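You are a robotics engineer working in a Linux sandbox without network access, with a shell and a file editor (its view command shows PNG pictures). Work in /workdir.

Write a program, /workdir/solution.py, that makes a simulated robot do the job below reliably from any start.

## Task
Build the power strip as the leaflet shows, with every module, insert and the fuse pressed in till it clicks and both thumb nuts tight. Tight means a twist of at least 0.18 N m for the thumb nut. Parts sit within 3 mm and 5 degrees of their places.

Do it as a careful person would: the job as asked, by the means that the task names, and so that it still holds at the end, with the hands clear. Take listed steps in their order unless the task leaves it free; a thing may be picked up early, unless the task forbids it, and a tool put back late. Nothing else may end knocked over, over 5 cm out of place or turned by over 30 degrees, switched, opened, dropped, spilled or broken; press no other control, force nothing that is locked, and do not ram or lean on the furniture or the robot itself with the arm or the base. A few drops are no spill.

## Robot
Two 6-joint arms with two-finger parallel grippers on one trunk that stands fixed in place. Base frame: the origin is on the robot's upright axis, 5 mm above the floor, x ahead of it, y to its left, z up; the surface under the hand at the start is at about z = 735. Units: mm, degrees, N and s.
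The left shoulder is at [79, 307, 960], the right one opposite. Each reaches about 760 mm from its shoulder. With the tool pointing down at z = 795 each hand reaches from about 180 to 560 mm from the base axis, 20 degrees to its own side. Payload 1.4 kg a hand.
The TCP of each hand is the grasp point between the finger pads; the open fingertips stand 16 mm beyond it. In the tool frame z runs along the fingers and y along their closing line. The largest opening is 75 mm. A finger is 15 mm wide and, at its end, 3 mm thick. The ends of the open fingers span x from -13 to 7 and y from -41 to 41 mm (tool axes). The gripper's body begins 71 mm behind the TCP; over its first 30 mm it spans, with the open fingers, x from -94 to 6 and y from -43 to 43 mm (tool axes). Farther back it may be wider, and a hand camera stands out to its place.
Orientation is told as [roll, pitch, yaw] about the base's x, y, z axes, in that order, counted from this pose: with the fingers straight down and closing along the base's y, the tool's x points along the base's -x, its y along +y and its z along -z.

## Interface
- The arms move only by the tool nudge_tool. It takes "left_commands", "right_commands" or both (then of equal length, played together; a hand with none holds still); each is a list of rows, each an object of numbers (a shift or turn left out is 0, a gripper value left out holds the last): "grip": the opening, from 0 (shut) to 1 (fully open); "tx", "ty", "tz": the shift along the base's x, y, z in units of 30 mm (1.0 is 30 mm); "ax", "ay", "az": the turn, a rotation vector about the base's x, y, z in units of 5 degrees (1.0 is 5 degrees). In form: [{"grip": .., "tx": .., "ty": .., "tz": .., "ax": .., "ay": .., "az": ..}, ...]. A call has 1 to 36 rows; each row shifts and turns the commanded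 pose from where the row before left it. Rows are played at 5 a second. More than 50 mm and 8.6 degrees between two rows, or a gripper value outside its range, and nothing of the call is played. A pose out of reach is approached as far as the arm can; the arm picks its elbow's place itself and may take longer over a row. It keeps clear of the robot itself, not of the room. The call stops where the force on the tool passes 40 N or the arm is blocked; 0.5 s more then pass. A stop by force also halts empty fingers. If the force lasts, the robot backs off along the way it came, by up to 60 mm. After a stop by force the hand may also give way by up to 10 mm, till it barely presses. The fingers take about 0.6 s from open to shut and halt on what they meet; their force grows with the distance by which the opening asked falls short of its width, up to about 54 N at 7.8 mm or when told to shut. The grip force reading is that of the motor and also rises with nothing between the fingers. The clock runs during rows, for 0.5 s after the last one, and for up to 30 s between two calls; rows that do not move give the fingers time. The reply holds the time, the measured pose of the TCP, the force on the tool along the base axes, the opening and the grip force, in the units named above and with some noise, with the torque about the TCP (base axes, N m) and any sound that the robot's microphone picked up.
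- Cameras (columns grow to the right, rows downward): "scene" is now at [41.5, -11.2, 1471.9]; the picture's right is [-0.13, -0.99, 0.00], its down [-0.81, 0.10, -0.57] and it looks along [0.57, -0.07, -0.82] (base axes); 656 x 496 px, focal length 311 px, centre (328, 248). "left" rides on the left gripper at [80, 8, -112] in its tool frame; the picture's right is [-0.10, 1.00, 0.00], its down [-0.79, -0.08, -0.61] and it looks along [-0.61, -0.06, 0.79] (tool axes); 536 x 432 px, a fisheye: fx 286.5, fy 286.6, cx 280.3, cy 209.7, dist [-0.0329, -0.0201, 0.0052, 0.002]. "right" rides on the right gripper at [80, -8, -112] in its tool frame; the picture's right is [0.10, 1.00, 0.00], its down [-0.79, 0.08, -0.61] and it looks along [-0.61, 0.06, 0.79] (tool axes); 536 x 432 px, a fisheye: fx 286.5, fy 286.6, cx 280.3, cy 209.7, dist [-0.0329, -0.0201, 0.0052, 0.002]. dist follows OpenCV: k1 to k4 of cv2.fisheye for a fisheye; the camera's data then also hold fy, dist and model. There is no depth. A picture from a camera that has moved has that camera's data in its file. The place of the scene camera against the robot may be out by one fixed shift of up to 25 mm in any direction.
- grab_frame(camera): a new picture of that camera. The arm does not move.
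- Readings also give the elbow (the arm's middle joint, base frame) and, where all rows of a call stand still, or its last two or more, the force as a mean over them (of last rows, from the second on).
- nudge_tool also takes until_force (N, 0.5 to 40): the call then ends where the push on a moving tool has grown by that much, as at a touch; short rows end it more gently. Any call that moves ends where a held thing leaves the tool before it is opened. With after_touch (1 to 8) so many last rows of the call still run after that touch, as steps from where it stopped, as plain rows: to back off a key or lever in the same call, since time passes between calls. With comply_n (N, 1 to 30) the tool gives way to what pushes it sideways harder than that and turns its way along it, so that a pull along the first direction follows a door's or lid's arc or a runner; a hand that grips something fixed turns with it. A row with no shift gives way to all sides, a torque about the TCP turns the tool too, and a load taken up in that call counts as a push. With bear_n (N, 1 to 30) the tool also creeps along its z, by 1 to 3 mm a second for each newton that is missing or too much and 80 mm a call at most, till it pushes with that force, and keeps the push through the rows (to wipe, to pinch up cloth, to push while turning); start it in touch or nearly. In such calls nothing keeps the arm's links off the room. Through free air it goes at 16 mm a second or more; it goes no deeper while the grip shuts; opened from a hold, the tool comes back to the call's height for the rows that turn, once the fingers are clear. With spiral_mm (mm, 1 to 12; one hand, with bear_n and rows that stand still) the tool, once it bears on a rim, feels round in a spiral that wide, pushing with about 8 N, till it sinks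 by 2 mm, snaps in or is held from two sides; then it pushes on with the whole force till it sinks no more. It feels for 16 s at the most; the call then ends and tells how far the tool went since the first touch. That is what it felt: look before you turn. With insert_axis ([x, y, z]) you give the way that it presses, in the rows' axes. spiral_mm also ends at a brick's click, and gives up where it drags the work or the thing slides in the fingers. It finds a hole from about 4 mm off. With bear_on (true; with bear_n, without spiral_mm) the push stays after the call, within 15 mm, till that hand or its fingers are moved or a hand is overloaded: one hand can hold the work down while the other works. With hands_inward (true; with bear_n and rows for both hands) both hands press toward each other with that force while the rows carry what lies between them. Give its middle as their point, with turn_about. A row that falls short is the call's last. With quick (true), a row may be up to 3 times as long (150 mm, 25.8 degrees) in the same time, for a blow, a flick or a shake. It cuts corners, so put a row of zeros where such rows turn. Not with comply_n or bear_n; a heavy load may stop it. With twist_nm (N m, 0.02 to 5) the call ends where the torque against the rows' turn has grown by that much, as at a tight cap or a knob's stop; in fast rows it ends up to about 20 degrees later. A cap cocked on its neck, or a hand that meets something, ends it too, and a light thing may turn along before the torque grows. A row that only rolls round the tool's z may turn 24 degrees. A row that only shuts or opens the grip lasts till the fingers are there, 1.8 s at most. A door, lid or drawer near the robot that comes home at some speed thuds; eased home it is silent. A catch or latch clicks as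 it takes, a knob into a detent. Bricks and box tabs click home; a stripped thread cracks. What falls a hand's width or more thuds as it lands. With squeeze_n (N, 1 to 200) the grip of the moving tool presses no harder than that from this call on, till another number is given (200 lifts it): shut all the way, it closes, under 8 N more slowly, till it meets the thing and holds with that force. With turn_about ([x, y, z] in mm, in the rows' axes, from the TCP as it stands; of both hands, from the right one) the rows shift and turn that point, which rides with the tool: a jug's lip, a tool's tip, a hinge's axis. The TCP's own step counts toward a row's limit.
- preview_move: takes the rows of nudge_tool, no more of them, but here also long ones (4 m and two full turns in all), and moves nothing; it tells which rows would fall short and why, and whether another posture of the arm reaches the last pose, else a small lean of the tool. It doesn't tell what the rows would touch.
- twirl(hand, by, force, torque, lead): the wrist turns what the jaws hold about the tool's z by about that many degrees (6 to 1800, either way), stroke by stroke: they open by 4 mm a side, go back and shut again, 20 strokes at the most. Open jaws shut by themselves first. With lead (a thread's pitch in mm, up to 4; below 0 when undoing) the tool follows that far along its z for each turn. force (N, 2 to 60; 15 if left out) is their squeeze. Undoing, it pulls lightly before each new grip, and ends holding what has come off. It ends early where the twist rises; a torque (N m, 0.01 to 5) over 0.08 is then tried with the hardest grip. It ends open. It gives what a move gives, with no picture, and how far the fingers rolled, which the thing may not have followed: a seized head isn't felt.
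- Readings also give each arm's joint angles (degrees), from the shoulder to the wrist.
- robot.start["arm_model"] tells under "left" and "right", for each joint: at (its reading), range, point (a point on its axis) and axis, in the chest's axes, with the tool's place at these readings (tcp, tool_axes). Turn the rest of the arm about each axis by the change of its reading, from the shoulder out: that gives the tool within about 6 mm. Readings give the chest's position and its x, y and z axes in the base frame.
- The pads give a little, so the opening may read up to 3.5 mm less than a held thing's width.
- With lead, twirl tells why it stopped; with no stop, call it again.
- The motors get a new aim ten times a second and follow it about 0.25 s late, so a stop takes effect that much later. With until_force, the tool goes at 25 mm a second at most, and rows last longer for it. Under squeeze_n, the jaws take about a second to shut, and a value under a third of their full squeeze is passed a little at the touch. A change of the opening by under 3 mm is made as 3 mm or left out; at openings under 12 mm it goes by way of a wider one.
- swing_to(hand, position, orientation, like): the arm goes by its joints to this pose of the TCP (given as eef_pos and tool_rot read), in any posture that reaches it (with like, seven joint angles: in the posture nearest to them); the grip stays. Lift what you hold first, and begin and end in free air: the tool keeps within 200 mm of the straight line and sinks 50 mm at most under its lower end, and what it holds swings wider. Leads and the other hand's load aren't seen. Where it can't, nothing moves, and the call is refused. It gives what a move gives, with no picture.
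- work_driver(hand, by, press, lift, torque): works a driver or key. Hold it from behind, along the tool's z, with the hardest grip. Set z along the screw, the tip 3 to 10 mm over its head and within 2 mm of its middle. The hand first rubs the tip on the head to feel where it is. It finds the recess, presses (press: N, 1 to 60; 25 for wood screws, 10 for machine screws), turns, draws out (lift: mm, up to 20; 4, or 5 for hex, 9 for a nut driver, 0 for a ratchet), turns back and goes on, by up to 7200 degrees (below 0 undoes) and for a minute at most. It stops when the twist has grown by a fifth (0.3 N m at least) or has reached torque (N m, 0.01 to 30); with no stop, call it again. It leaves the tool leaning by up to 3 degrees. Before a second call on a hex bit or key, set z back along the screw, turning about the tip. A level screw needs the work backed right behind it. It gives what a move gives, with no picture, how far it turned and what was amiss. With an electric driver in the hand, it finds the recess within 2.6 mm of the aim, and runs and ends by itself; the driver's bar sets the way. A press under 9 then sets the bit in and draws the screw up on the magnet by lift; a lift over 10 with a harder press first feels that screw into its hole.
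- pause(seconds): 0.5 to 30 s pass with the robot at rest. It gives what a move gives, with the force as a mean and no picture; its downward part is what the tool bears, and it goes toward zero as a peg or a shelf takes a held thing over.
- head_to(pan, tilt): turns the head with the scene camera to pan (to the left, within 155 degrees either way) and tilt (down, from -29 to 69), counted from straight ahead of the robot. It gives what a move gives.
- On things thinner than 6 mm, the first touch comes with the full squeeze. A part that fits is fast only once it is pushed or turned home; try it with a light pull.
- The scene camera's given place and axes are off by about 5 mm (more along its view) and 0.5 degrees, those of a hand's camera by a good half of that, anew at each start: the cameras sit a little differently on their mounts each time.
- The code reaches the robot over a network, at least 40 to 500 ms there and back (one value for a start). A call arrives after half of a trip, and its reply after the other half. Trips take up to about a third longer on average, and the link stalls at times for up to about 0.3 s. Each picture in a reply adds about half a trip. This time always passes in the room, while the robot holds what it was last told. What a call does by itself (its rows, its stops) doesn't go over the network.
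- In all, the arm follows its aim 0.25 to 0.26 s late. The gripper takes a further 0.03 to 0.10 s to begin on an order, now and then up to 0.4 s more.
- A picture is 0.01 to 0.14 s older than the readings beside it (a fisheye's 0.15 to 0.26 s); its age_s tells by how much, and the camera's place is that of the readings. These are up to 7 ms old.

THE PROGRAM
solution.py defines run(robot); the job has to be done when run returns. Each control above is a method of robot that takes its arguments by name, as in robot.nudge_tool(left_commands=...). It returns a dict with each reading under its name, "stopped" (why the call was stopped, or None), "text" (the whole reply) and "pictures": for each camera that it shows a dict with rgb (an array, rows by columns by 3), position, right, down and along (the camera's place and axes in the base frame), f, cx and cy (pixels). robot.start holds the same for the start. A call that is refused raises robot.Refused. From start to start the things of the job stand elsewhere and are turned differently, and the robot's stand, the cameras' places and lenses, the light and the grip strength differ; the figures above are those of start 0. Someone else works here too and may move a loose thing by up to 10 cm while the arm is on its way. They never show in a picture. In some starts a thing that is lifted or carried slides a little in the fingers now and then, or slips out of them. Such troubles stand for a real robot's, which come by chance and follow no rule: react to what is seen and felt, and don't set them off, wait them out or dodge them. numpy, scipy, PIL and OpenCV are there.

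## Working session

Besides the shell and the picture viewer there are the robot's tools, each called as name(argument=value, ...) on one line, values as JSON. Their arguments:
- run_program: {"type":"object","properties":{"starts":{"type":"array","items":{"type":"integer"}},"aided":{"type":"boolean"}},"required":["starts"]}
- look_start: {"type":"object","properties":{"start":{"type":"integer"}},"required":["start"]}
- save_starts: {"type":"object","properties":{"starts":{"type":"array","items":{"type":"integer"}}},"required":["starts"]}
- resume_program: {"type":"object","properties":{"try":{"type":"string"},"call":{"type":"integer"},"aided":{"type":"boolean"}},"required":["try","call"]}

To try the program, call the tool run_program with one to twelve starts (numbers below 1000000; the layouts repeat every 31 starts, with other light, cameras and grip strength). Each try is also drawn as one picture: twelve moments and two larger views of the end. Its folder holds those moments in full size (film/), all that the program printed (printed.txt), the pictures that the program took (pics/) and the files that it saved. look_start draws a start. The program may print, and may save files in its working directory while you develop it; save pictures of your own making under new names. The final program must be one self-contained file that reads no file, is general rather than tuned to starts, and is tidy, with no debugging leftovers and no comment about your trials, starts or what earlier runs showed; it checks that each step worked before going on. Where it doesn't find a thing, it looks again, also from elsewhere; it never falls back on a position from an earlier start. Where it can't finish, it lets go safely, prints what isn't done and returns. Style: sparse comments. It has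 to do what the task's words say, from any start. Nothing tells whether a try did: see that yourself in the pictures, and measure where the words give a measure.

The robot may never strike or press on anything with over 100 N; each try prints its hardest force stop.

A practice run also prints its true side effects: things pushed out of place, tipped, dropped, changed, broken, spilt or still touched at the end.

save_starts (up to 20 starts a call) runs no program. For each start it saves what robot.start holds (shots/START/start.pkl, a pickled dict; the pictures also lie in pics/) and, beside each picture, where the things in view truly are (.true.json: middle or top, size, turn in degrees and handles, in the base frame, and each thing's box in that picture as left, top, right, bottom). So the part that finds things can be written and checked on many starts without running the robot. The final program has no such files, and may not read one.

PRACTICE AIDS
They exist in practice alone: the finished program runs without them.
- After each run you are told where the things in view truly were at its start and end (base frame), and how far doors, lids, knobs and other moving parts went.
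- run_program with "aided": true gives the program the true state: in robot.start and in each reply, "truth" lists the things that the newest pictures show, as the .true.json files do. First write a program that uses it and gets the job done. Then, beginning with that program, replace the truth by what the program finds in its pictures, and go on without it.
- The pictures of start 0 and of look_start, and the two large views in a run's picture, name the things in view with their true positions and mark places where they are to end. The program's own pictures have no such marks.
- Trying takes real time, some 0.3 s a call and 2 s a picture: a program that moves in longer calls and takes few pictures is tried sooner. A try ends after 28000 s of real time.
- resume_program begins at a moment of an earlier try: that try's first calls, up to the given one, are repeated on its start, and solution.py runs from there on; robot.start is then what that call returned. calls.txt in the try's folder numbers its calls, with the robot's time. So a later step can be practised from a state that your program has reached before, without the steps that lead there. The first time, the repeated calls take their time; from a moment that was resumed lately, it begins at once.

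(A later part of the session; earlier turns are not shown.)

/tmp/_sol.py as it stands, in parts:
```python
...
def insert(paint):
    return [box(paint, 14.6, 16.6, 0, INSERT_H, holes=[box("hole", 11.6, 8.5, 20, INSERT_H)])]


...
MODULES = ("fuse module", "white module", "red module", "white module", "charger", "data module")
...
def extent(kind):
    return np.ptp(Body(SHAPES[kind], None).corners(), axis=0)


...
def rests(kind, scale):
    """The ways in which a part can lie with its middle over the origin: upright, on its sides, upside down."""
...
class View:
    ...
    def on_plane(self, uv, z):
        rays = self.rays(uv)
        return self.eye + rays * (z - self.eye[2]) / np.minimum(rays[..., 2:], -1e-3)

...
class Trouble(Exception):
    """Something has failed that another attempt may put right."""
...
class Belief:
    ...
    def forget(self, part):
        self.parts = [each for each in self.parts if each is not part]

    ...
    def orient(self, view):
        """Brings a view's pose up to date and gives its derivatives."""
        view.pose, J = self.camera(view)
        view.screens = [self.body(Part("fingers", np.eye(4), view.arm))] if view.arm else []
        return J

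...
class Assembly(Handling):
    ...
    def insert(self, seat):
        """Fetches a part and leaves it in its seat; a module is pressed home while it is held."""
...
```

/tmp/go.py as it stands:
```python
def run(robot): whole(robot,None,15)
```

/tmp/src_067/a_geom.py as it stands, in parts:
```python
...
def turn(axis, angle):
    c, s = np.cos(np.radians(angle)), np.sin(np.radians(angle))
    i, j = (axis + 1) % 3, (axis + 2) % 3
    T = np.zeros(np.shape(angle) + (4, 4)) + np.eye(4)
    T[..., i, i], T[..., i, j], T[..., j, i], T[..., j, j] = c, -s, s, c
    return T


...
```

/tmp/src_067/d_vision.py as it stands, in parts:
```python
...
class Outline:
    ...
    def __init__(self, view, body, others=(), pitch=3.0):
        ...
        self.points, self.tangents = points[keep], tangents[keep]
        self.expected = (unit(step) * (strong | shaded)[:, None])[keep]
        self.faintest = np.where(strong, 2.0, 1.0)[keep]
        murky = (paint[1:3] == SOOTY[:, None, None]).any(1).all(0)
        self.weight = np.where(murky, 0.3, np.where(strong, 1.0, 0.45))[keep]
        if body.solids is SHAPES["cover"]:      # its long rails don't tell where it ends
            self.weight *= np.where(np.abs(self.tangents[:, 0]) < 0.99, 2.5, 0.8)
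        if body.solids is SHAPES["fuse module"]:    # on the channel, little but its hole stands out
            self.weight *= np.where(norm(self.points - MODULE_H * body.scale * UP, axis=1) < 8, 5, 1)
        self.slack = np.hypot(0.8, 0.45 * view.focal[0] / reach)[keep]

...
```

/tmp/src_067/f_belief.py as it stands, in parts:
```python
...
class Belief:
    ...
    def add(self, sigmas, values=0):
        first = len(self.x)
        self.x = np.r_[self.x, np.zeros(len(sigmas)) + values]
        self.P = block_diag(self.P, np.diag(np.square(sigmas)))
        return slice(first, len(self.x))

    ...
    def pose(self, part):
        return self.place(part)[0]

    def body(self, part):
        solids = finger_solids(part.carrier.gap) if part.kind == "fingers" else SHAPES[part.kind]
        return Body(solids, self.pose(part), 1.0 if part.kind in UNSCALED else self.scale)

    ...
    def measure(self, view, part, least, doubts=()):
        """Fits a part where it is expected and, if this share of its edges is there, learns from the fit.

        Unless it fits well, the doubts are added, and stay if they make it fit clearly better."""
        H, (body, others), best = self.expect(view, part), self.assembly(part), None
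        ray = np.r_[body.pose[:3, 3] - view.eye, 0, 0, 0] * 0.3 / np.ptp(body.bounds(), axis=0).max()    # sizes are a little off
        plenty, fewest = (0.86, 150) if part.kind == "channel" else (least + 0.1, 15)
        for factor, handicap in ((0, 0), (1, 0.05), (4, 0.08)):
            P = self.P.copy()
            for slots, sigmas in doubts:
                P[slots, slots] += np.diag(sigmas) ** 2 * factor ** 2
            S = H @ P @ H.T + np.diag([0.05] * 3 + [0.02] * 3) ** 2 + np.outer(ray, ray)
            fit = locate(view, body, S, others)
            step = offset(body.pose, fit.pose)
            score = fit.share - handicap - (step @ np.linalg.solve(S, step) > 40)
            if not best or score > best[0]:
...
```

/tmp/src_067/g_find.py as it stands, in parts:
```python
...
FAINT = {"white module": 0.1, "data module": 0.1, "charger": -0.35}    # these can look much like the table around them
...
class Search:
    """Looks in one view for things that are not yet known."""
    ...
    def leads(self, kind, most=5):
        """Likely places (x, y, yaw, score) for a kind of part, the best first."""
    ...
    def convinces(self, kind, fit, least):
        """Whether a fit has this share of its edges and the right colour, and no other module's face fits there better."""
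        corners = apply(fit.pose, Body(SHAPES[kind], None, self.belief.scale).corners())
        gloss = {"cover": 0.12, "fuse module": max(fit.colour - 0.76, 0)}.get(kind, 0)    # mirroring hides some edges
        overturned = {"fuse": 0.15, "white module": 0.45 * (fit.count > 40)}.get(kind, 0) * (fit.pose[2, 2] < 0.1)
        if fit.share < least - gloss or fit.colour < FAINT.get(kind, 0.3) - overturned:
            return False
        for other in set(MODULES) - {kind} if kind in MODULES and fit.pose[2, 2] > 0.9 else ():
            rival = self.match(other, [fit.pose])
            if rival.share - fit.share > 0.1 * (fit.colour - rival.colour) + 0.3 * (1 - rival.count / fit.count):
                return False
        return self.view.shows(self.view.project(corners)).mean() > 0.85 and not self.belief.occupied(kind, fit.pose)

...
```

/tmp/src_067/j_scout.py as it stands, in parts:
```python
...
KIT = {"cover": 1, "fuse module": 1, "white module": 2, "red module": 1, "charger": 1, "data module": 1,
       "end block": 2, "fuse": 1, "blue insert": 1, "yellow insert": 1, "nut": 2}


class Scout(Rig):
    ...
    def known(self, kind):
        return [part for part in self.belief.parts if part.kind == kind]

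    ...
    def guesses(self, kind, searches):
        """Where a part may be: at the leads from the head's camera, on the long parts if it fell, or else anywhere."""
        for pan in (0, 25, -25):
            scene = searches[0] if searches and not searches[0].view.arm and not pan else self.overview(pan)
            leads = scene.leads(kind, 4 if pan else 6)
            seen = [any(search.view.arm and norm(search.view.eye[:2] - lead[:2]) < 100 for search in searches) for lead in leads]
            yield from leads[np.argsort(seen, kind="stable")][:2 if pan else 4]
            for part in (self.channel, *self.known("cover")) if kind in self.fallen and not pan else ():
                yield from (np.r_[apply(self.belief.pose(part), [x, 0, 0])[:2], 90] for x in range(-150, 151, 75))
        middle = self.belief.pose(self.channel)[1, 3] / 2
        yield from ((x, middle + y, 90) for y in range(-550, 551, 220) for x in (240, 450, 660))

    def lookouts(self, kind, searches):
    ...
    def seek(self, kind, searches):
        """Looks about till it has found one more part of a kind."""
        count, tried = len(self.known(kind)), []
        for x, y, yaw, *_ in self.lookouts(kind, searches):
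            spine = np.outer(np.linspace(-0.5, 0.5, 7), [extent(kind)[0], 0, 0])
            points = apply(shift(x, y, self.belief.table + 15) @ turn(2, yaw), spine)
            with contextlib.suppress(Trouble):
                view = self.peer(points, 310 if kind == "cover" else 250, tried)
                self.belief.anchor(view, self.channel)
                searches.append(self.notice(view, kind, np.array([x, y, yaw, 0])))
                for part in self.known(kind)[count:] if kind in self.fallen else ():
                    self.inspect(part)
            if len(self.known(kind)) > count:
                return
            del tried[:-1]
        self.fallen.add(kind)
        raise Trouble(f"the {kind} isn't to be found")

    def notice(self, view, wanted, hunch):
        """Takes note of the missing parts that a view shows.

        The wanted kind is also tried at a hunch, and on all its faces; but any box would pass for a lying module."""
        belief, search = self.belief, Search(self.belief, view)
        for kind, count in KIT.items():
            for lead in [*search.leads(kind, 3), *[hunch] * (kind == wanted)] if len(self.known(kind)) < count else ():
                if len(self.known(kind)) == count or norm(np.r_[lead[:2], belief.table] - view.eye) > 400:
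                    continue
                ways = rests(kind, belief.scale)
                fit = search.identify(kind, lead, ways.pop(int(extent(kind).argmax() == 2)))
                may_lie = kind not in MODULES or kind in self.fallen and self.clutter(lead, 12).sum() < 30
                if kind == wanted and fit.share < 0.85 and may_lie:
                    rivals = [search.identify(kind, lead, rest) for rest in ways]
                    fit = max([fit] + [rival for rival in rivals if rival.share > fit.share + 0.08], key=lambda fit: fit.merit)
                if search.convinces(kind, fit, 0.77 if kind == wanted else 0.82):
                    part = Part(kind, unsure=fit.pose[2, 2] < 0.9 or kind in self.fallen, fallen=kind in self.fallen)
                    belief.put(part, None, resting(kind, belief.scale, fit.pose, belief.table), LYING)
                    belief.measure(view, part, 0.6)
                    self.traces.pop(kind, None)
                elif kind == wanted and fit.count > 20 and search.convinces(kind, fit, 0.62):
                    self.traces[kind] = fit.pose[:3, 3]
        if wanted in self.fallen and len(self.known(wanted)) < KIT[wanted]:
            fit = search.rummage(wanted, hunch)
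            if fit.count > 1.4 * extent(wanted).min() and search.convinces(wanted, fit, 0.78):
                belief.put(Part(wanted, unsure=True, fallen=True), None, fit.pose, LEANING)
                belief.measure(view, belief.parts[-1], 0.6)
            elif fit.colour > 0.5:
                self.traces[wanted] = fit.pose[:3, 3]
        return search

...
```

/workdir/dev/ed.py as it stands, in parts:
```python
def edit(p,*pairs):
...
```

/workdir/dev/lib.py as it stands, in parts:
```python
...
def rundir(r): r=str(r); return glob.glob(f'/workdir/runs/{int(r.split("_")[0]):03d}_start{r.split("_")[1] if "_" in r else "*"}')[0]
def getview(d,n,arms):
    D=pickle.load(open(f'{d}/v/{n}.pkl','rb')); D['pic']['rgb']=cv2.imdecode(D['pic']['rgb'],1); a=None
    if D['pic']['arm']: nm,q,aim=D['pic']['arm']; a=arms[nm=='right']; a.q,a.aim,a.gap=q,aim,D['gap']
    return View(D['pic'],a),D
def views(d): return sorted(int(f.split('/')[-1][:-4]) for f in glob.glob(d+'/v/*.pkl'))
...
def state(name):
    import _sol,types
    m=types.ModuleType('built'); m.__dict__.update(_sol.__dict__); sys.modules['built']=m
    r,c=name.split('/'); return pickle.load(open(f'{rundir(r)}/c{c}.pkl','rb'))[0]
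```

```bash
cd /workdir && cat /tmp/t7.py; echo ------; cat /tmp/t10.py; echo -----; cat dev/ed.py; cat dev/build.sh; cat dev/go.sh; cat dev/sum.sh
```

```text
import sys; sys.path.insert(0,'/workdir/dev')
from lib import *
d=rundir('71_243'); j=state('71_243/307'); B=j.belief
for p in j.known('charger'): print(B.pose(p)[:3,3]); B.forget(p)
T=np.array([578,621,754.])
for n in views(d):
    if not(53<=n<=73 or 311<=n<=392): continue
    v,D=getview(d,n,j.arms); B.orient(v); uv=v.project(T[None])
    s=f'{n} {v.arm.name if v.arm else "scene"} eye {np.round(v.eye)} d {norm(T-v.eye):.0f} shows {v.shows(uv)[0]} {np.round(uv[0])}'
    if v.shows(uv)[0] and (not v.arm or norm(T-v.eye)<480):
        S=Search(B,v); L=S.leads('charger',6); s+=' leads '+' '.join(f'({l[0]:.0f},{l[1]:.0f}:{l[3]:.2f})' for l in L)
        if v.arm: f=S.identify('charger',np.r_[T[:2],0,0],np.eye(4)); s+=f' fit {f.share:.2f} {f.count:.0f} col {f.colour:.2f} {np.round(f.pose[:3,3])}'
        print(s)
------
import sys,re; sys.path.insert(0,'/workdir/dev')
from lib import *
_i=Outline.__init__
def init(s,view,body,*a,**k):
    _i(s,view,body,*a,**k)
    if body.solids is SHAPES['fuse module']: s.weight=s.weight/np.where(norm(s.points-MODULE_H*body.scale*UP,axis=1)<8,5,1)
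Outline.__init__=init
R=[]
for d in sorted(glob.glob('/workdir/runs/06[014]_start*')+glob.glob('/workdir/runs/071_start*')):
    r=d.split('/')[-1].replace('start',''); see=None; pecks=[]
    for l in open(d+'/log.txt'):
        if re.match(r'\d+ take',l) or 'CHECKPOINT' in l:
            if see and pecks:
                n,kind,sh=see; D=pickle.load(open(f'{d}/v/{n}.pkl','rb')); D['pic']['rgb']=cv2.imdecode(D['pic']['rgb'],1); v=View(D['pic'])
                k,P,S,v.pose,tool,others=[m for m in D['ms'] if m[0]==kind][-1]; v.screens=[Body(finger_solids(D['gap']),tool)]
                bs=[Body(SHAPES[k],Q,1 if k in UNSCALED else S) for k,Q in others]; b=Body(SHAPES[kind],P,S); C=others[0][1]
                f0=refine(v,b,stiffness([.5,.3,.5,.5,.7,.5],tool),bs,(2,))
                out=[]
                for fac in (1,):
                    f=locate(v,b,np.linalg.inv(stiffness(np.hypot(fac*np.array(SLIDE),[.5,.3,.5,.5,.7,.5]),tool)),bs); out+=[f.share,(f.pose-P)[:3,3]@C[:3,:3]]
                R.append((r,n,kind,len(pecks),f0.share,*out,pecks[-1],norm(apply(P,36*S*UP)-v.eye)))
            see=None; pecks=[]; m=re.match(r'\d+ take ([a-z ]+?) (left|right)',l); kind0=m and m[1]
        m=re.match(r'\s*see (\d+) ([a-z ]+) (\S+)',l)
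        if m and not pecks and m[2] in MODULES and m[2]==globals().get('kind0'): see=int(m[1]),m[2],float(m[3])
        m=re.match(r'\s*\d+ lower \(\d+\) \[(\S+) (\S+) (\S+)\]',l)
        if m: pecks.append([float(x) for x in m.groups()])
pickle.dump(R,open('/tmp/inhand.pkl','wb')); print(len(R),'dist',np.percentile([x[-1] for x in R],[0,50,100]))
for lo,hi in ((0,.72),(.72,.8),(.8,.86),(.86,.92),(.92,1.1)):
    S=[x for x in R if lo<=x[4]<hi]; print(lo,hi,len(S),'pecks %.2f'%np.mean([x[3] for x in S]),'gain>.05',sum(x[5]-x[4]>.05 for x in S))
for x in sorted(R,key=lambda x:x[4]-x[5]):
    if x[5]-x[4]>.04 or x[3]>=5: print(x[0],x[1],x[2][:5],'pecks',x[3],'%.2f->%.2f'%x[4:6],np.round(x[6],1),'entered at',x[7])
-----
def edit(p,*pairs):
    p='/workdir/'+p; s=open(p).read()
    for a,b in zip(pairs[::2],pairs[1::2]):
        if isinstance(a,tuple):
            i=s.index(a[0]); j=s.index(a[1],i) if a[1] else len(s); s=s[:i]+b+s[j:]
        else:
            assert s.count(a)==1,(p,a,s.count(a)); s=s.replace(a,b)
    open(p,'w').write(s)
#!/bin/bash
# build.sh            : src/*.py -> solution.py
# build.sh dev files  : src/*.py + files -> dev/built.py, solution.py imports it (so that states can be pickled)
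cd /workdir
if [ $# -eq 0 ]; then cat src/*.py > solution.py; python3 -c "import solution" && wc -l solution.py; rm -rf __pycache__
else cat src/*.py $@ > dev/built.py; printf 'import sys\nsys.path.insert(0, "/workdir/dev")\nfrom built import run\n' > solution.py; (cd dev; python3 -c "import built"); fi
python3 /workdir/dev/lint.py
#!/bin/bash
# go.sh STATE|- UPTO : builds the traced job (STATE like 034_start2/c120)
cd /workdir; st=None; [ "$1" != - ] && st="'$1'"
echo "def run(robot): whole(robot,$st,$2)" > /tmp/go.py; dev/build.sh dev/harness.py /tmp/go.py
#!/bin/bash
for d in /workdir/runs/$1_*; do echo "$(basename $d) snaps $(grep -c "'snap'" $d/log.txt) wring $(grep -c 'wring.*True' $d/log.txt) troubles $(grep -c TROUBLE $d/log.txt) $(grep ^END $d/log.txt)"; done
```

```bash
cd /workdir && cp -r src /tmp/src_071 && export OMP_NUM_THREADS=1 && time python3 /tmp/t7.py | cut -c1-260; cat dev/lib.py | head -80
```

```text
[198.57 -71.24 735.89]
53 scene eye [  39.    8. 1464.] d 1081 shows True [107. 234.] leads (432,530:0.19) (765,142:0.18) (355,-120:0.16) (485,170:0.14) (525,180:0.13) (230,122:0.12)
59 left eye [ 336.  380. 1027.] d 437 shows True [459. 170.] leads (512,210:0.21) (420,528:0.20) (530,162:0.16) (395,42:0.16) (620,648:0.13) (338,130:0.11) fit 0.84 27 col 0.67 [586. 621. 736.]
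67 left eye [ 319.  544. 1004.] d 368 shows True [463. 280.] leads (325,742:0.22) (152,428:0.19) (622,652:0.18) (420,508:0.15) (330,140:0.13) (238,165:0.13) fit 0.69 16 col 0.65 [587. 621. 736.]
69 left eye [196. 571. 998.] d 456 shows True [277. 357.] leads (495,215:0.25) (248,725:0.15) (148,410:0.14) (538,140:0.12) (402,540:0.10) (230,432:0.09) fit 0.00 0 col 0.00 [578. 621. 736.]
73 scene eye [  39.    8. 1464.] d 1081 shows True [107. 234.] leads (435,532:0.17) (352,-118:0.16) (488,168:0.15) (762,145:0.15) (372,0:0.12) (458,742:0.12)
318 scene eye [  39.    8. 1464.] d 1081 shows True [107. 234.] leads (768,142:0.19) (352,-120:0.15) (262,548:0.12) (315,505:0.11) (122,630:0.11) (238,698:0.10)
326 scene eye [  39.    8. 1464.] d 1081 shows True [107. 234.] leads (768,142:0.17) (350,-118:0.15) (262,548:0.13) (238,698:0.11) (322,508:0.10) (440,742:0.10)
332 left eye [ 231.  547. 1000.] d 432 shows True [356. 338.] leads (270,728:0.15) (182,700:0.14) (328,142:0.13) (150,398:0.11) (230,432:0.10) (170,285:0.06) fit 0.00 0 col 0.00 [578. 621. 736.]
334 left eye [247. 684. 999.] d 417 shows True [493. 293.] leads (568,635:0.17) (308,745:0.15) (822,500:0.09) (125,678:0.08) fit 0.85 36 col 0.47 [586. 620. 736.]
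338 scene eye [  31.   46. 1464.] d 1065 shows True [236. 184.] leads (480,742:0.22) (355,-112:0.16) (765,138:0.15) (260,542:0.13) (622,658:0.10) (325,742:0.10)
376 left eye [ 253.  477. 1001.] d 433 shows True [285. 395.] leads (275,712:0.15) (332,138:0.10) (230,430:0.09) (125,662:0.07) (325,535:0.07) (440,345:0.07) fit 0.00 0 col 0.00 [578. 621. 736.]
378 left eye [ 450.  460. 1000.] d 321 shows True [447.   6.] leads (160,418:0.17) (255,365:0.11) (565,608:0.10) (498,412:0.05) (122,-90:0.05) (188,335:0.05) fit 0.90 15 col -0.01 [585. 621. 736.]
380 left eye [ 209.  698. 1000.] d 450 shows True [322. 353.] leads (142,418:0.19) (325,150:0.18) (282,742:0.18) (362,-45:0.15) (530,-185:0.10) (230,440:0.10) fit 0.00 0 col 0.00 [578. 621. 736.]
382 left eye [359. 680. 983.] d 322 shows True [374. 211.] leads (515,550:0.15) (625,650:0.14) (238,440:0.13) (582,522:0.09) (255,718:0.09) (355,748:0.07) fit 0.73 9 col 0.85 [585. 619. 736.]
384 left eye [459. 604. 877.] d 172 shows True [255.  18.] leads (652,518:0.22) (615,602:0.11) (630,690:0.07) (692,710:0.06) fit 0.76 78 col -0.13 [588. 618. 736.]
391 scene eye [  39.    8. 1464.] d 1082 shows True [107. 235.] leads (768,142:0.17) (350,-120:0.15) (465,742:0.13) (262,548:0.13) (322,508:0.12) (122,628:0.11)
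import glob,pickle,sys,time
def load(upto='z'):
    src=''.join(open(f).read() for f in sorted(glob.glob('/workdir/src/*.py')) if f.split('/')[-1][0]<=upto)
    import os; t='/tmp/_sol%d'%os.getpid(); open(t,'w').write(src); os.replace(t,'/tmp/_sol.py'); sys.path.insert(0,'/tmp')
load()
from _sol import *
np.set_printoptions(precision=2,suppress=True,linewidth=160)
def overlay(view,bodies,others=(),z=2,crop=None,text=''):
    im=cv2.resize((255*(view.rgb/255.)**0.7).astype('uint8'),None,fx=z,fy=z,interpolation=cv2.INTER_CUBIC)
    U=[]
    for b in bodies:
        o=Outline(view,b,[x for x in bodies if x is not b]+list(others))
        if len(o.points)==0: continue
        uv,ac,gap,cl=o.match(view,b.pose,2); U.append(uv)
        for p,g,c in zip(uv,gap/o.slack*.9,cl):
            cv2.circle(im,tuple(np.round(((p+.5)*z-.5)*16).astype(int)),14,(0,255,0) if c>.3 and abs(g)<.9 else (255,0,0),-1,cv2.LINE_AA,4)
    if isinstance(crop,int):
        c=(U[0].min(0)+U[0].max(0))/2 if U else view.centre; h,w=view.rgb.shape[:2]
        x0=int(np.clip(c[0]-crop/2,0,w-crop));y0=int(np.clip(c[1]-crop/2,0,h-crop)); crop=(x0,y0,x0+crop,y0+crop)
    if crop: im=im[int(crop[1]*z):int(crop[1]*z)+int((crop[3]-crop[1])*z),int(crop[0]*z):int(crop[0]*z)+int((crop[2]-crop[0])*z)]
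    if view.dist is not None: im=im[::-1,::-1]
    im=im.copy(); cv2.putText(im,text,(3,14),0,.45,(255,255,0),1)
    return im
def mont(ims,cols,out='/tmp/a.png'):
    h=max(i.shape[0] for i in ims);w=max(i.shape[1] for i in ims)
    ims=[np.pad(i,((0,h-i.shape[0]),(0,w-i.shape[1]),(0,0))) for i in ims]
    while len(ims)%cols: ims.append(ims[0]*0)
    cv2.imwrite(out,np.vstack([np.hstack(ims[i:i+cols]) for i in range(0,len(ims),cols)])[...,::-1])
def toolpose(l,h):
    T=shift(l[h+'_eef_pos']); T[:3,:3]=Rotation.from_euler('xyz',l[h+'_tool_rot'],degrees=True).as_matrix()@np.diag([-1.,1,-1]); return T
def oldlog(n):
    L=pickle.load(open(glob.glob(f'/workdir/runs/{n:03d}_*/log.pkl')[0],'rb')); return L[0] if isinstance(L,tuple) else L
def rundir(r): r=str(r); return glob.glob(f'/workdir/runs/{int(r.split("_")[0]):03d}_start{r.split("_")[1] if "_" in r else "*"}')[0]
def getview(d,n,arms):
    D=pickle.load(open(f'{d}/v/{n}.pkl','rb')); D['pic']['rgb']=cv2.imdecode(D['pic']['rgb'],1); a=None
    if D['pic']['arm']: nm,q,aim=D['pic']['arm']; a=arms[nm=='right']; a.q,a.aim,a.gap=q,aim,D['gap']
    return View(D['pic'],a),D
def views(d): return sorted(int(f.split('/')[-1][:-4]) for f in glob.glob(d+'/v/*.pkl'))
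def fresh(d):
    class R: start=pickle.load(open(d+'/start.pkl','rb'))
    return Rig(R)
def logview(run,n,arms=None):
    D=pickle.load(open(f'{rundir(run)}/v/{n}.pkl','rb')); D['pic']['rgb']=cv2.imdecode(D['pic']['rgb'],1); v=View(D['pic']); bs=[]
    if D['ms']:
        k,P,S,v.pose,tool,others=D['ms'][-1]; v.screens=[Body(finger_solids(D['gap']),tool)] if D['gap'] is not None else []; v.tool=tool
        for k,P in [(k,P)]+others:
            if k in SHAPES: bs.append(Body(SHAPES[k],P,1 if k in UNSCALED else S)); bs[-1].kind=k
    return v,bs
def state(name):
    import _sol,types
    m=types.ModuleType('built'); m.__dict__.update(_sol.__dict__); sys.modules['built']=m
    r,c=name.split('/'); return pickle.load(open(f'{rundir(r)}/c{c}.pkl','rb'))[0]
real	0m6.630s
user	0m6.304s
sys	0m0.225s
```

```bash
cd /workdir/dev && cat > /tmp/e72.py <<'EOF'
from ed import edit
edit('src/j_scout.py',
'''        middle = self.belief.pose(self.channel)[1, 3] / 2
        yield from ((x, middle + y, 90) for y in range(-550, 551, 220) for x in (240, 450, 660))
''','''        dx, dy = self.chance.uniform(-60, 60, 2) + [0, self.belief.pose(self.channel)[1, 3] / 2]
        yield from ((x + dx, y + dy, 90) for y in range(-550, 551, 220) for x in (250, 450, 650))
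''',
'''        self.fallen.add(kind)
        raise Trouble(f"the {kind} isn't to be found")''','''        self.fallen |= {kind} - set(MODULES)
        raise Trouble(f"the {kind} isn't to be found")''',
('''        belief, search = self.belief, Search(self.belief, view)
        for kind, count in KIT.items():''','''                ways = rests(kind'''),
'''        belief, search, glimpse = self.belief, Search(self.belief, view), 0.62
        for kind, count in KIT.items():
            if len(self.known(kind)) == count:
                continue
            for lead in [*search.leads(kind, 6), hunch] if kind == wanted else search.leads(kind, 3):
                distance = norm(np.r_[lead[:2], belief.table] - view.eye)
                if len(self.known(kind)) == count or distance > (540 if kind == wanted else CLEAR_SIGHT):
                    continue
''',
'''if kind == wanted and fit.share < 0.85 and may_lie:''','''if kind == wanted and fit.share < 0.85 and may_lie and distance < CLEAR_SIGHT:''',
'''                if search.convinces(kind, fit, 0.77 if kind == wanted else 0.82):''','''                if distance < CLEAR_SIGHT and search.convinces(kind, fit, 0.77 if kind == wanted else 0.82):''',
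'''                elif kind == wanted and fit.count > 20 and search.convinces(kind, fit, 0.62):
                    self.traces[kind] = fit.pose[:3, 3]
''','''                elif kind == wanted and fit.count > 20 and search.convinces(kind, fit, max(glimpse, distance / 620)):
                    self.traces[kind], glimpse = fit.pose[:3, 3], fit.share
''',
'''"yellow insert": 1, "nut": 2}
''','''"yellow insert": 1, "nut": 2}
CLEAR_SIGHT = 400   # a part that is farther from a hand's camera can only be glimpsed
''')
edit('src/g_find.py',
'''        if fit.share < least - gloss or fit.colour < FAINT.get(kind, 0.3) - overturned:
''','''        if fit.share < least - gloss or fit.count < extent(kind).min() / 2 or fit.colour < FAINT.get(kind, 0.3) - overturned:
''')
edit('src/d_vision.py',
'''            self.weight *= np.where(norm(self.points - MODULE_H * body.scale * UP, axis=1) < 8, 5, 1)
''','''            hole = norm(self.points - MODULE_H * body.scale * UP, axis=1) < 8
            self.weight *= np.where(hole & (reach[keep] > 170), 5, 1)
''')
edit('src/f_belief.py',
'''        plenty, fewest = (0.86, 150) if part.kind == "channel" else (least + 0.1, 15)
''','''        plenty = 0.87 if part.kind == "channel" or part.kind in MODULES and part.carrier is view.arm else least + 0.1
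        fewest = 150 if part.kind == "channel" else 15
''')
EOF
PYTHONPATH=/workdir/dev python3 /tmp/e72.py; cat ../src/i_rig.py; grep -n "def extent" -A6 ../src/*.py
```

```text
# ---------------------------------------------------------------- moving and looking

RUN_UP = np.array([0.3, 0.5, 0.6, 0.7, 0.45, 0.45])    # degrees that each joint has to slide to arrive exactly
SIGHT = unit([-0.3, 0, 1])  # where a hand's camera sees best, in the tool frame


class Rig:
    """Moves the hands and what they hold to true poses, and keeps the belief up to date."""

    def __init__(self, robot):
        self.robot, self.arms = robot, [Arm(robot, name) for name in ("left", "right")]
        self.belief, self.channel = Belief(robot.start, self.arms), Part("channel")
        self.ground, self.parked = np.full(GRID.shape[:2], Relief.CLUTTER, np.float32), set()
        self.traces = {}        # where a missing part of each kind was last had or glimpsed
        self.fallen = set()     # the kinds of which a part has slipped from the fingers
        self.banned = []        # the grasps already tried in this step

    def tool(self, arm):
        return self.belief.tool(arm)[0]

    def listen(self):
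        for arm in self.arms:
            arm.clicked = False

    def clicked(self):
        return any(arm.clicked for arm in self.arms)

    def load(self, arm):
        return next((part for part in self.belief.parts if part.carrier is arm), None)

    def boards(self, leaflet):
        """Lumps for the leaflet's board, the wall behind it and other boards that may stand in line with it beyond the kit."""
        along = apply(inv(leaflet), [body.pose[:3, 3] for body in self.belief.bodies()])[:, 0]
        spans = [(-215, 215, 5), (-1500, min(*along, -520) - 130, 120), (max(*along, 520) + 130, 1500, 120)]
        wall = apply(leaflet @ turn(0, -LEAFLET_LEAN), [(x, y, 900) for x in (-1500, 1500) for y in (205, 900)])
        return [wall] + [apply(leaflet, [(x, y + up, z) for x in ends for up, z in ((0, front), (40, -40))])
                         for *ends, front in spans for y in range(0, 320, 15)]

    def relief(self, *without):
        lumps = []
        for part in self.belief.parts:
            body = self.belief.body(part)
            if part.kind == "leaflet":
                lumps += self.boards(body.pose)
            elif part not in without and part.carrier not in self.arms:
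                lumps += [apply(body.pose, solid.corners * body.scale) for solid in body.solids]
        return Relief(self.belief.table, self.ground, lumps)

    def bulk(self, arm, gap=OPEN):
        """Points on a hand and its load, in the tool frame."""
        points, load = HAND[:, :3] + np.outer(HAND[:, 3], [0, gap / 2, 0]), self.load(arm)
        if load:
            lattice = [np.linspace(lo, hi, 2 + int((hi - lo) / 25)) for lo, hi in zip(*self.belief.body(load).bounds())]
            points = np.r_[points, apply(load.local, list(itertools.product(*lattice)))]
        return points

    def park(self, arm):
        if arm not in self.parked:
            self.cross(arm, inverse(arm.side, shift(250, 480 * arm.side, 980) @ turn(2, 40 * arm.side) @ DOWN))
            arm.reset_aim()
            self.parked.add(arm)

    def travel(self, arm, tool, **options):
        self.park(self.arms[arm is self.arms[0]])
        self.parked.discard(arm)
        arm.bias = 0
        if options.get("gap", OPEN) < arm.gap - 3:    # the robot keeps clear of itself by the opening that it has
            arm.play(gap=options["gap"], rest=1)
        self.cross(arm, self.belief.joints(arm, tool), **options)

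    def cross(self, arm, goal, **options):
        """Takes the joints to a goal in three legs that clear everything: up or back, across, and down. Loads go low."""
        relief, bulk = self.relief(), self.bulk(arm, max(arm.gap, options.get("gap", 0)))
        ceiling = relief.table + 130 if self.load(arm) else np.inf

        def stations(q):
            pose = frames(arm.side, q)[-1]
            back = unit((shoulder(arm.side) - pose[:3, 3]) * [1, 1, 0])
            steps = np.r_[np.outer([0, 30, 60, 100, 150], UP), np.outer([50, 100, 160, 230], back) + 30 * UP]
            lifts = [q + lift * np.array([0, -1, fold, 0, 0, 0]) for lift in (8, 16, 26, 40) for fold in (0, 0.6)]
            return np.clip([*inverse(arm.side, shift(steps) @ pose), *lifts], LOWEST, HIGHEST)

        def rows(a, b):
            return np.abs((b - a) / [5, 5, 5, 7, 7, 7]).max()

        def danger(a, b, wanted):
            path = np.linspace(a, b, 2 + int(2 * rows(a, b)))
            tools = frames(arm.side, path + self.belief.error(arm, path)[0])[-1]
            lack = np.clip(wanted - relief.clearance(tools, bulk), 0, wanted + 25) / 10
            return (2 * lack ** 3 + np.maximum(tools[:, 2, 3] - ceiling, 0) / 50).mean() * rows(a, b)

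        start, goal = arm.q, np.clip(goal, LOWEST, HIGHEST)
        ups, downs = ([(rows(end, q) + danger(end, q, 0), q) for q in stations(end)] for end in (start, goal))
        best = np.inf, None
        for cost, a, b in sorted(((up + down + rows(a, b), a, b) for up, a in ups for down, b in downs), key=lambda way: way[0]):
            if cost < best[0]:
                best = min(best, (cost + danger(a, b, 20), (start, a, b, goal)), key=lambda way: way[0])
        legs = [np.linspace(a, b, 1 + int(rows(a, b) + 0.99))[:-1] for a, b in zip(best[1], best[1][1:])]
        arm.follow(np.concatenate([[start], np.concatenate(legs)[1:], [goal]]), **options)

    def glide(self, arm, tool, stride=8, **options):
        """Goes straight to a true tool pose."""
        here = self.tool(arm)
        arm.follow(np.array([self.belief.joints(arm, pose) for pose in (here, *line(here, tool, stride))]), **options)

    def run_up(self, arm, tools):
        """Aims that lead along true tool poses, after three that set all the joints sliding, which makes them exact."""
        first, next_ = (self.belief.joints(arm, tool) for tool in tools[:5:4])
        run, lag = np.copysign([RUN_UP, drag(arm.side, first)], next_ - first)
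        path = np.array([self.belief.joints(arm, tool, lag) for tool in tools]) + arm.bias
        return np.r_[path[0] + [-run - lag, -run - lag, lag - run], path + lag]

    def correct(self, arm, tool):
        """Learns to aim better from how the tool has missed a pose; not by much, as something may be in its way."""
        miss = self.belief.joints(arm, tool) - self.belief.joints(arm, self.tool(arm))
        bias = arm.bias + miss * (0.35 if np.any(arm.bias) else 0.7)
        arm.bias = bias / max(1, norm(jacobian(arm.side, arm.q, 12 * UP)[:3] @ bias) / 5)

    def settle(self, arm, tool, tolerances, frame, tries, back=UP):
        """Comes down onto a pose, again till a frame on the tool is within these tolerances."""
        for _ in range(tries):
            if (np.abs(offset(self.tool(arm) @ frame, tool @ frame)) < tolerances).all():
                break
            arm.play(self.run_up(arm, shift(np.outer(range(16, -1, -4), back)) @ tool))
            self.correct(arm, tool)

    def bear(self, arm, tools, point, forces):
        """Aims at one true tool pose after the other while it pushes at a point of the tool."""
        aims = [arm.aim]
        for tool, force in zip(tools, np.broadcast_to(forces, (len(tools), 3))):
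            ahead = strain(arm.side, inverse(arm.side, tool), point, force)
            ahead += np.clip(3 * ahead, *np.outer([-1, 1], drag(arm.side, arm.q)))
            aim = self.belief.joints(arm, tool, ahead) + ahead
            aims += list(np.linspace(aims[-1], aim, 3 + int(np.abs((aim - aims[-1]) / [1.5, 1.5, 1.5, 9, 9, 1.5]).max()))[1:])
        arm.play(aims[1:])

    def picture(self, arm=None):
        camera = arm.name if arm else "scene"
        view = View(self.robot.grab_frame(camera=camera)["pictures"][camera], arm)
        if arm:
            self.belief.age(arm)
        return view

    def viewpoint(self, arm, points, distance, tried=(), directions=(-UP,)):
        """A tool pose that views some points along one of these directions, unlike those already tried; and its cost."""
        tools = np.array([turn(2, yaw) @ turn(1, tilt) @ turn(0, roll) @ DOWN for yaw in range(-180, 180, 15)
                          for tilt in range(-60, 41, 10) for roll in (-20, 0, 20)])
        middle = np.mean(points, axis=0)
        tools = shift(middle) @ tools @ shift(-self.belief.mounts[arm][:3, 3] - distance * SIGHT)
        q, rays = inverse(arm.side, tools), (points - middle) @ tools[:, :3, :3] + distance * SIGHT
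        hidden = (np.abs(rays[..., :2] / rays[..., 2:] + [0.28, 0]) > [0.3, 0.75]).any(-1).mean(1)
        cost = 8 * (1 - (tools[:, :3, :3] @ SIGHT @ np.transpose(directions)).max(1)) + 3 * hidden
        cost += 6 * (off_trunk(np.linspace(middle, middle - distance * tools[:, :3, :3] @ SIGHT, 15, axis=1)) < 15)
        cost += (np.abs(q - arm.q).max(1) + np.abs(q[:, 4:]).sum(1)) / 300
        cost += pinch(np.minimum(room_of(q), room_of(self.belief.readings(arm, q))), 1, 6)
        cost += pinch(q[:, 2], 0, 90) + pinch(self.relief().clearance(tools, self.bulk(arm)), 5, 30)
        for other in tried:
            cost += 2 * np.exp(np.einsum("iab,ab->i", tools[:, :3, :3], other[:3, :3]) - 3) ** 3
        return tools[cost.argmin()], cost.min()


../src/c_parts.py:57:def extent(kind):
../src/c_parts.py-58-    return np.ptp(Body(SHAPES[kind], None).corners(), axis=0)
../src/c_parts.py-59-
../src/c_parts.py-60-
../src/c_parts.py-61-def twins(kind):
../src/c_parts.py-62-    """The turns that leave a part as it is."""
../src/c_parts.py-63-    return turn(2, np.arange(0, 360, 15 if kind in ROUND else 360 if kind in ("data module", "channel") else 180))
```

```bash
cd /workdir/dev && head -20 ../src/a_geom.py && cat > /tmp/e72b.py <<'EOF'
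from ed import edit
edit('src/j_scout.py',
'''        dx, dy = self.chance.uniform(-60, 60, 2) + [0, self.belief.pose(self.channel)[1, 3] / 2]
''','''        dx, dy = turn(2, 137.5 * self.missed.count(kind))[:2, 1] * 65 + [0, self.belief.pose(self.channel)[1, 3] / 2]
''',
'''        self.fallen |= {kind} - set(MODULES)
''','''        if kind not in MODULES or kind in self.missed:
            self.fallen.add(kind)
        self.missed.append(kind)
''')
edit('src/i_rig.py',
'''        self.banned = [] ''','''        self.missed = []        # the kind sought in each search that found nothing
        self.banned = [] ''')
EOF
PYTHONPATH=/workdir/dev python3 /tmp/e72b.py
cat > /tmp/t11.py <<'EOF'
import sys; sys.path.insert(0,'/workdir/dev')
from lib import *
d=rundir('71_243')
for n in views(d):
    if not(53<=n<=73 or 311<=n<=392): continue
    j=state('71_243/307'); B=j.belief; j.fallen=set(); j.traces={}
    for p in j.known('charger'): B.forget(p)
    v,D=getview(d,n,j.arms)
    if not v.arm: continue
    B.orient(v); t=time.time()
    h=v.on_plane(v.centre+[0,60],B.table)
    j.notice(v,'charger',np.r_[h[:2],90,0])
    print(n,np.round(v.eye),'found',[np.round(B.pose(p)[:3,3]) for p in j.known('charger')],'trace',j.traces,'%.1fs'%(time.time()-t))
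EOF
export OMP_NUM_THREADS=1; python3 /tmp/t11.py
```

```text
"""Builds the modular power strip with two soft arms, guided by fitting part models to the pictures."""
import contextlib
import itertools
from dataclasses import dataclass

import cv2
import numpy as np
from scipy import ndimage
from scipy.linalg import block_diag
from scipy.spatial import ConvexHull
from scipy.spatial.transform import Rotation

# ---------------------------------------------------------------- geometry (mm, degrees, 4x4 poses)

UP = np.array([0.0, 0.0, 1.0])
norm = np.linalg.norm


def unit(v):
    v = np.asarray(v, float)
55 [ 253.  246. 1061.] found [] trace {} 2.4s
57 [ 449.  234. 1053.] found [] trace {} 2.5s
59 [ 336.  380. 1027.] found [] trace {'charger': array([585.82, 620.67, 735.89])} 2.3s
61 [ 274.  255. 1059.] found [] trace {} 2.0s
63 [ 387.   -3. 1001.] found [] trace {} 2.3s
65 [ 308. -119.  993.] found [] trace {} 2.4s
67 [ 319.  544. 1004.] found [] trace {} 2.6s
69 [196. 571. 998.] found [] trace {} 2.2s
311 [179. -85. 950.] found [] trace {} 2.0s
320 [178. -93. 996.] found [] trace {} 1.6s
322 [211. -76. 997.] found [] trace {} 1.9s
328 [ 343. -147.  995.] found [] trace {} 2.1s
332 [ 231.  547. 1000.] found [] trace {} 2.4s
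334 [247. 684. 999.] found [] trace {'charger': array([586.01, 619.92, 735.87])} 1.9s
340 [434. 674. 987.] found [] trace {} 1.1s
346 [ 206.  308. 1003.] found [] trace {} 1.8s
350 [ 239. -422.  996.] found [] trace {} 1.1s
352 [ 450. -398.  995.] found [] trace {} 1.8s
354 [ 439. -470.  847.] found [] trace {} 1.2s
356 [ 253. -186.  997.] found [] trace {} 2.2s
358 [ 446. -176.  996.] found [] trace {} 1.9s
360 [ 585. -221.  982.] found [] trace {} 1.7s
362 [207. -32. 985.] found [] trace {} 1.9s
364 [435.  37. 994.] found [] trace {} 1.8s
370 [595.  86. 987.] found [] trace {} 0.7s
372 [ 252.  243. 1002.] found [] trace {} 2.2s
374 [ 446.  239. 1001.] found [] trace {} 2.7s
376 [ 253.  477. 1001.] found [] trace {} 2.5s
378 [ 450.  460. 1000.] found [] trace {} 2.2s
380 [ 209.  698. 1000.] found [] trace {} 1.5s
382 [359. 680. 983.] found [] trace {} 2.3s
384 [459. 604. 877.] found [] trace {} 2.4s
```

```bash
cd /workdir && dev/go.sh - 15 && cat solution.py && df -h /workdir | tail -1
```

```text
import sys
sys.path.insert(0, "/workdir/dev")
from built import run
/dev/vda        252G   17G   66G  20% /
```

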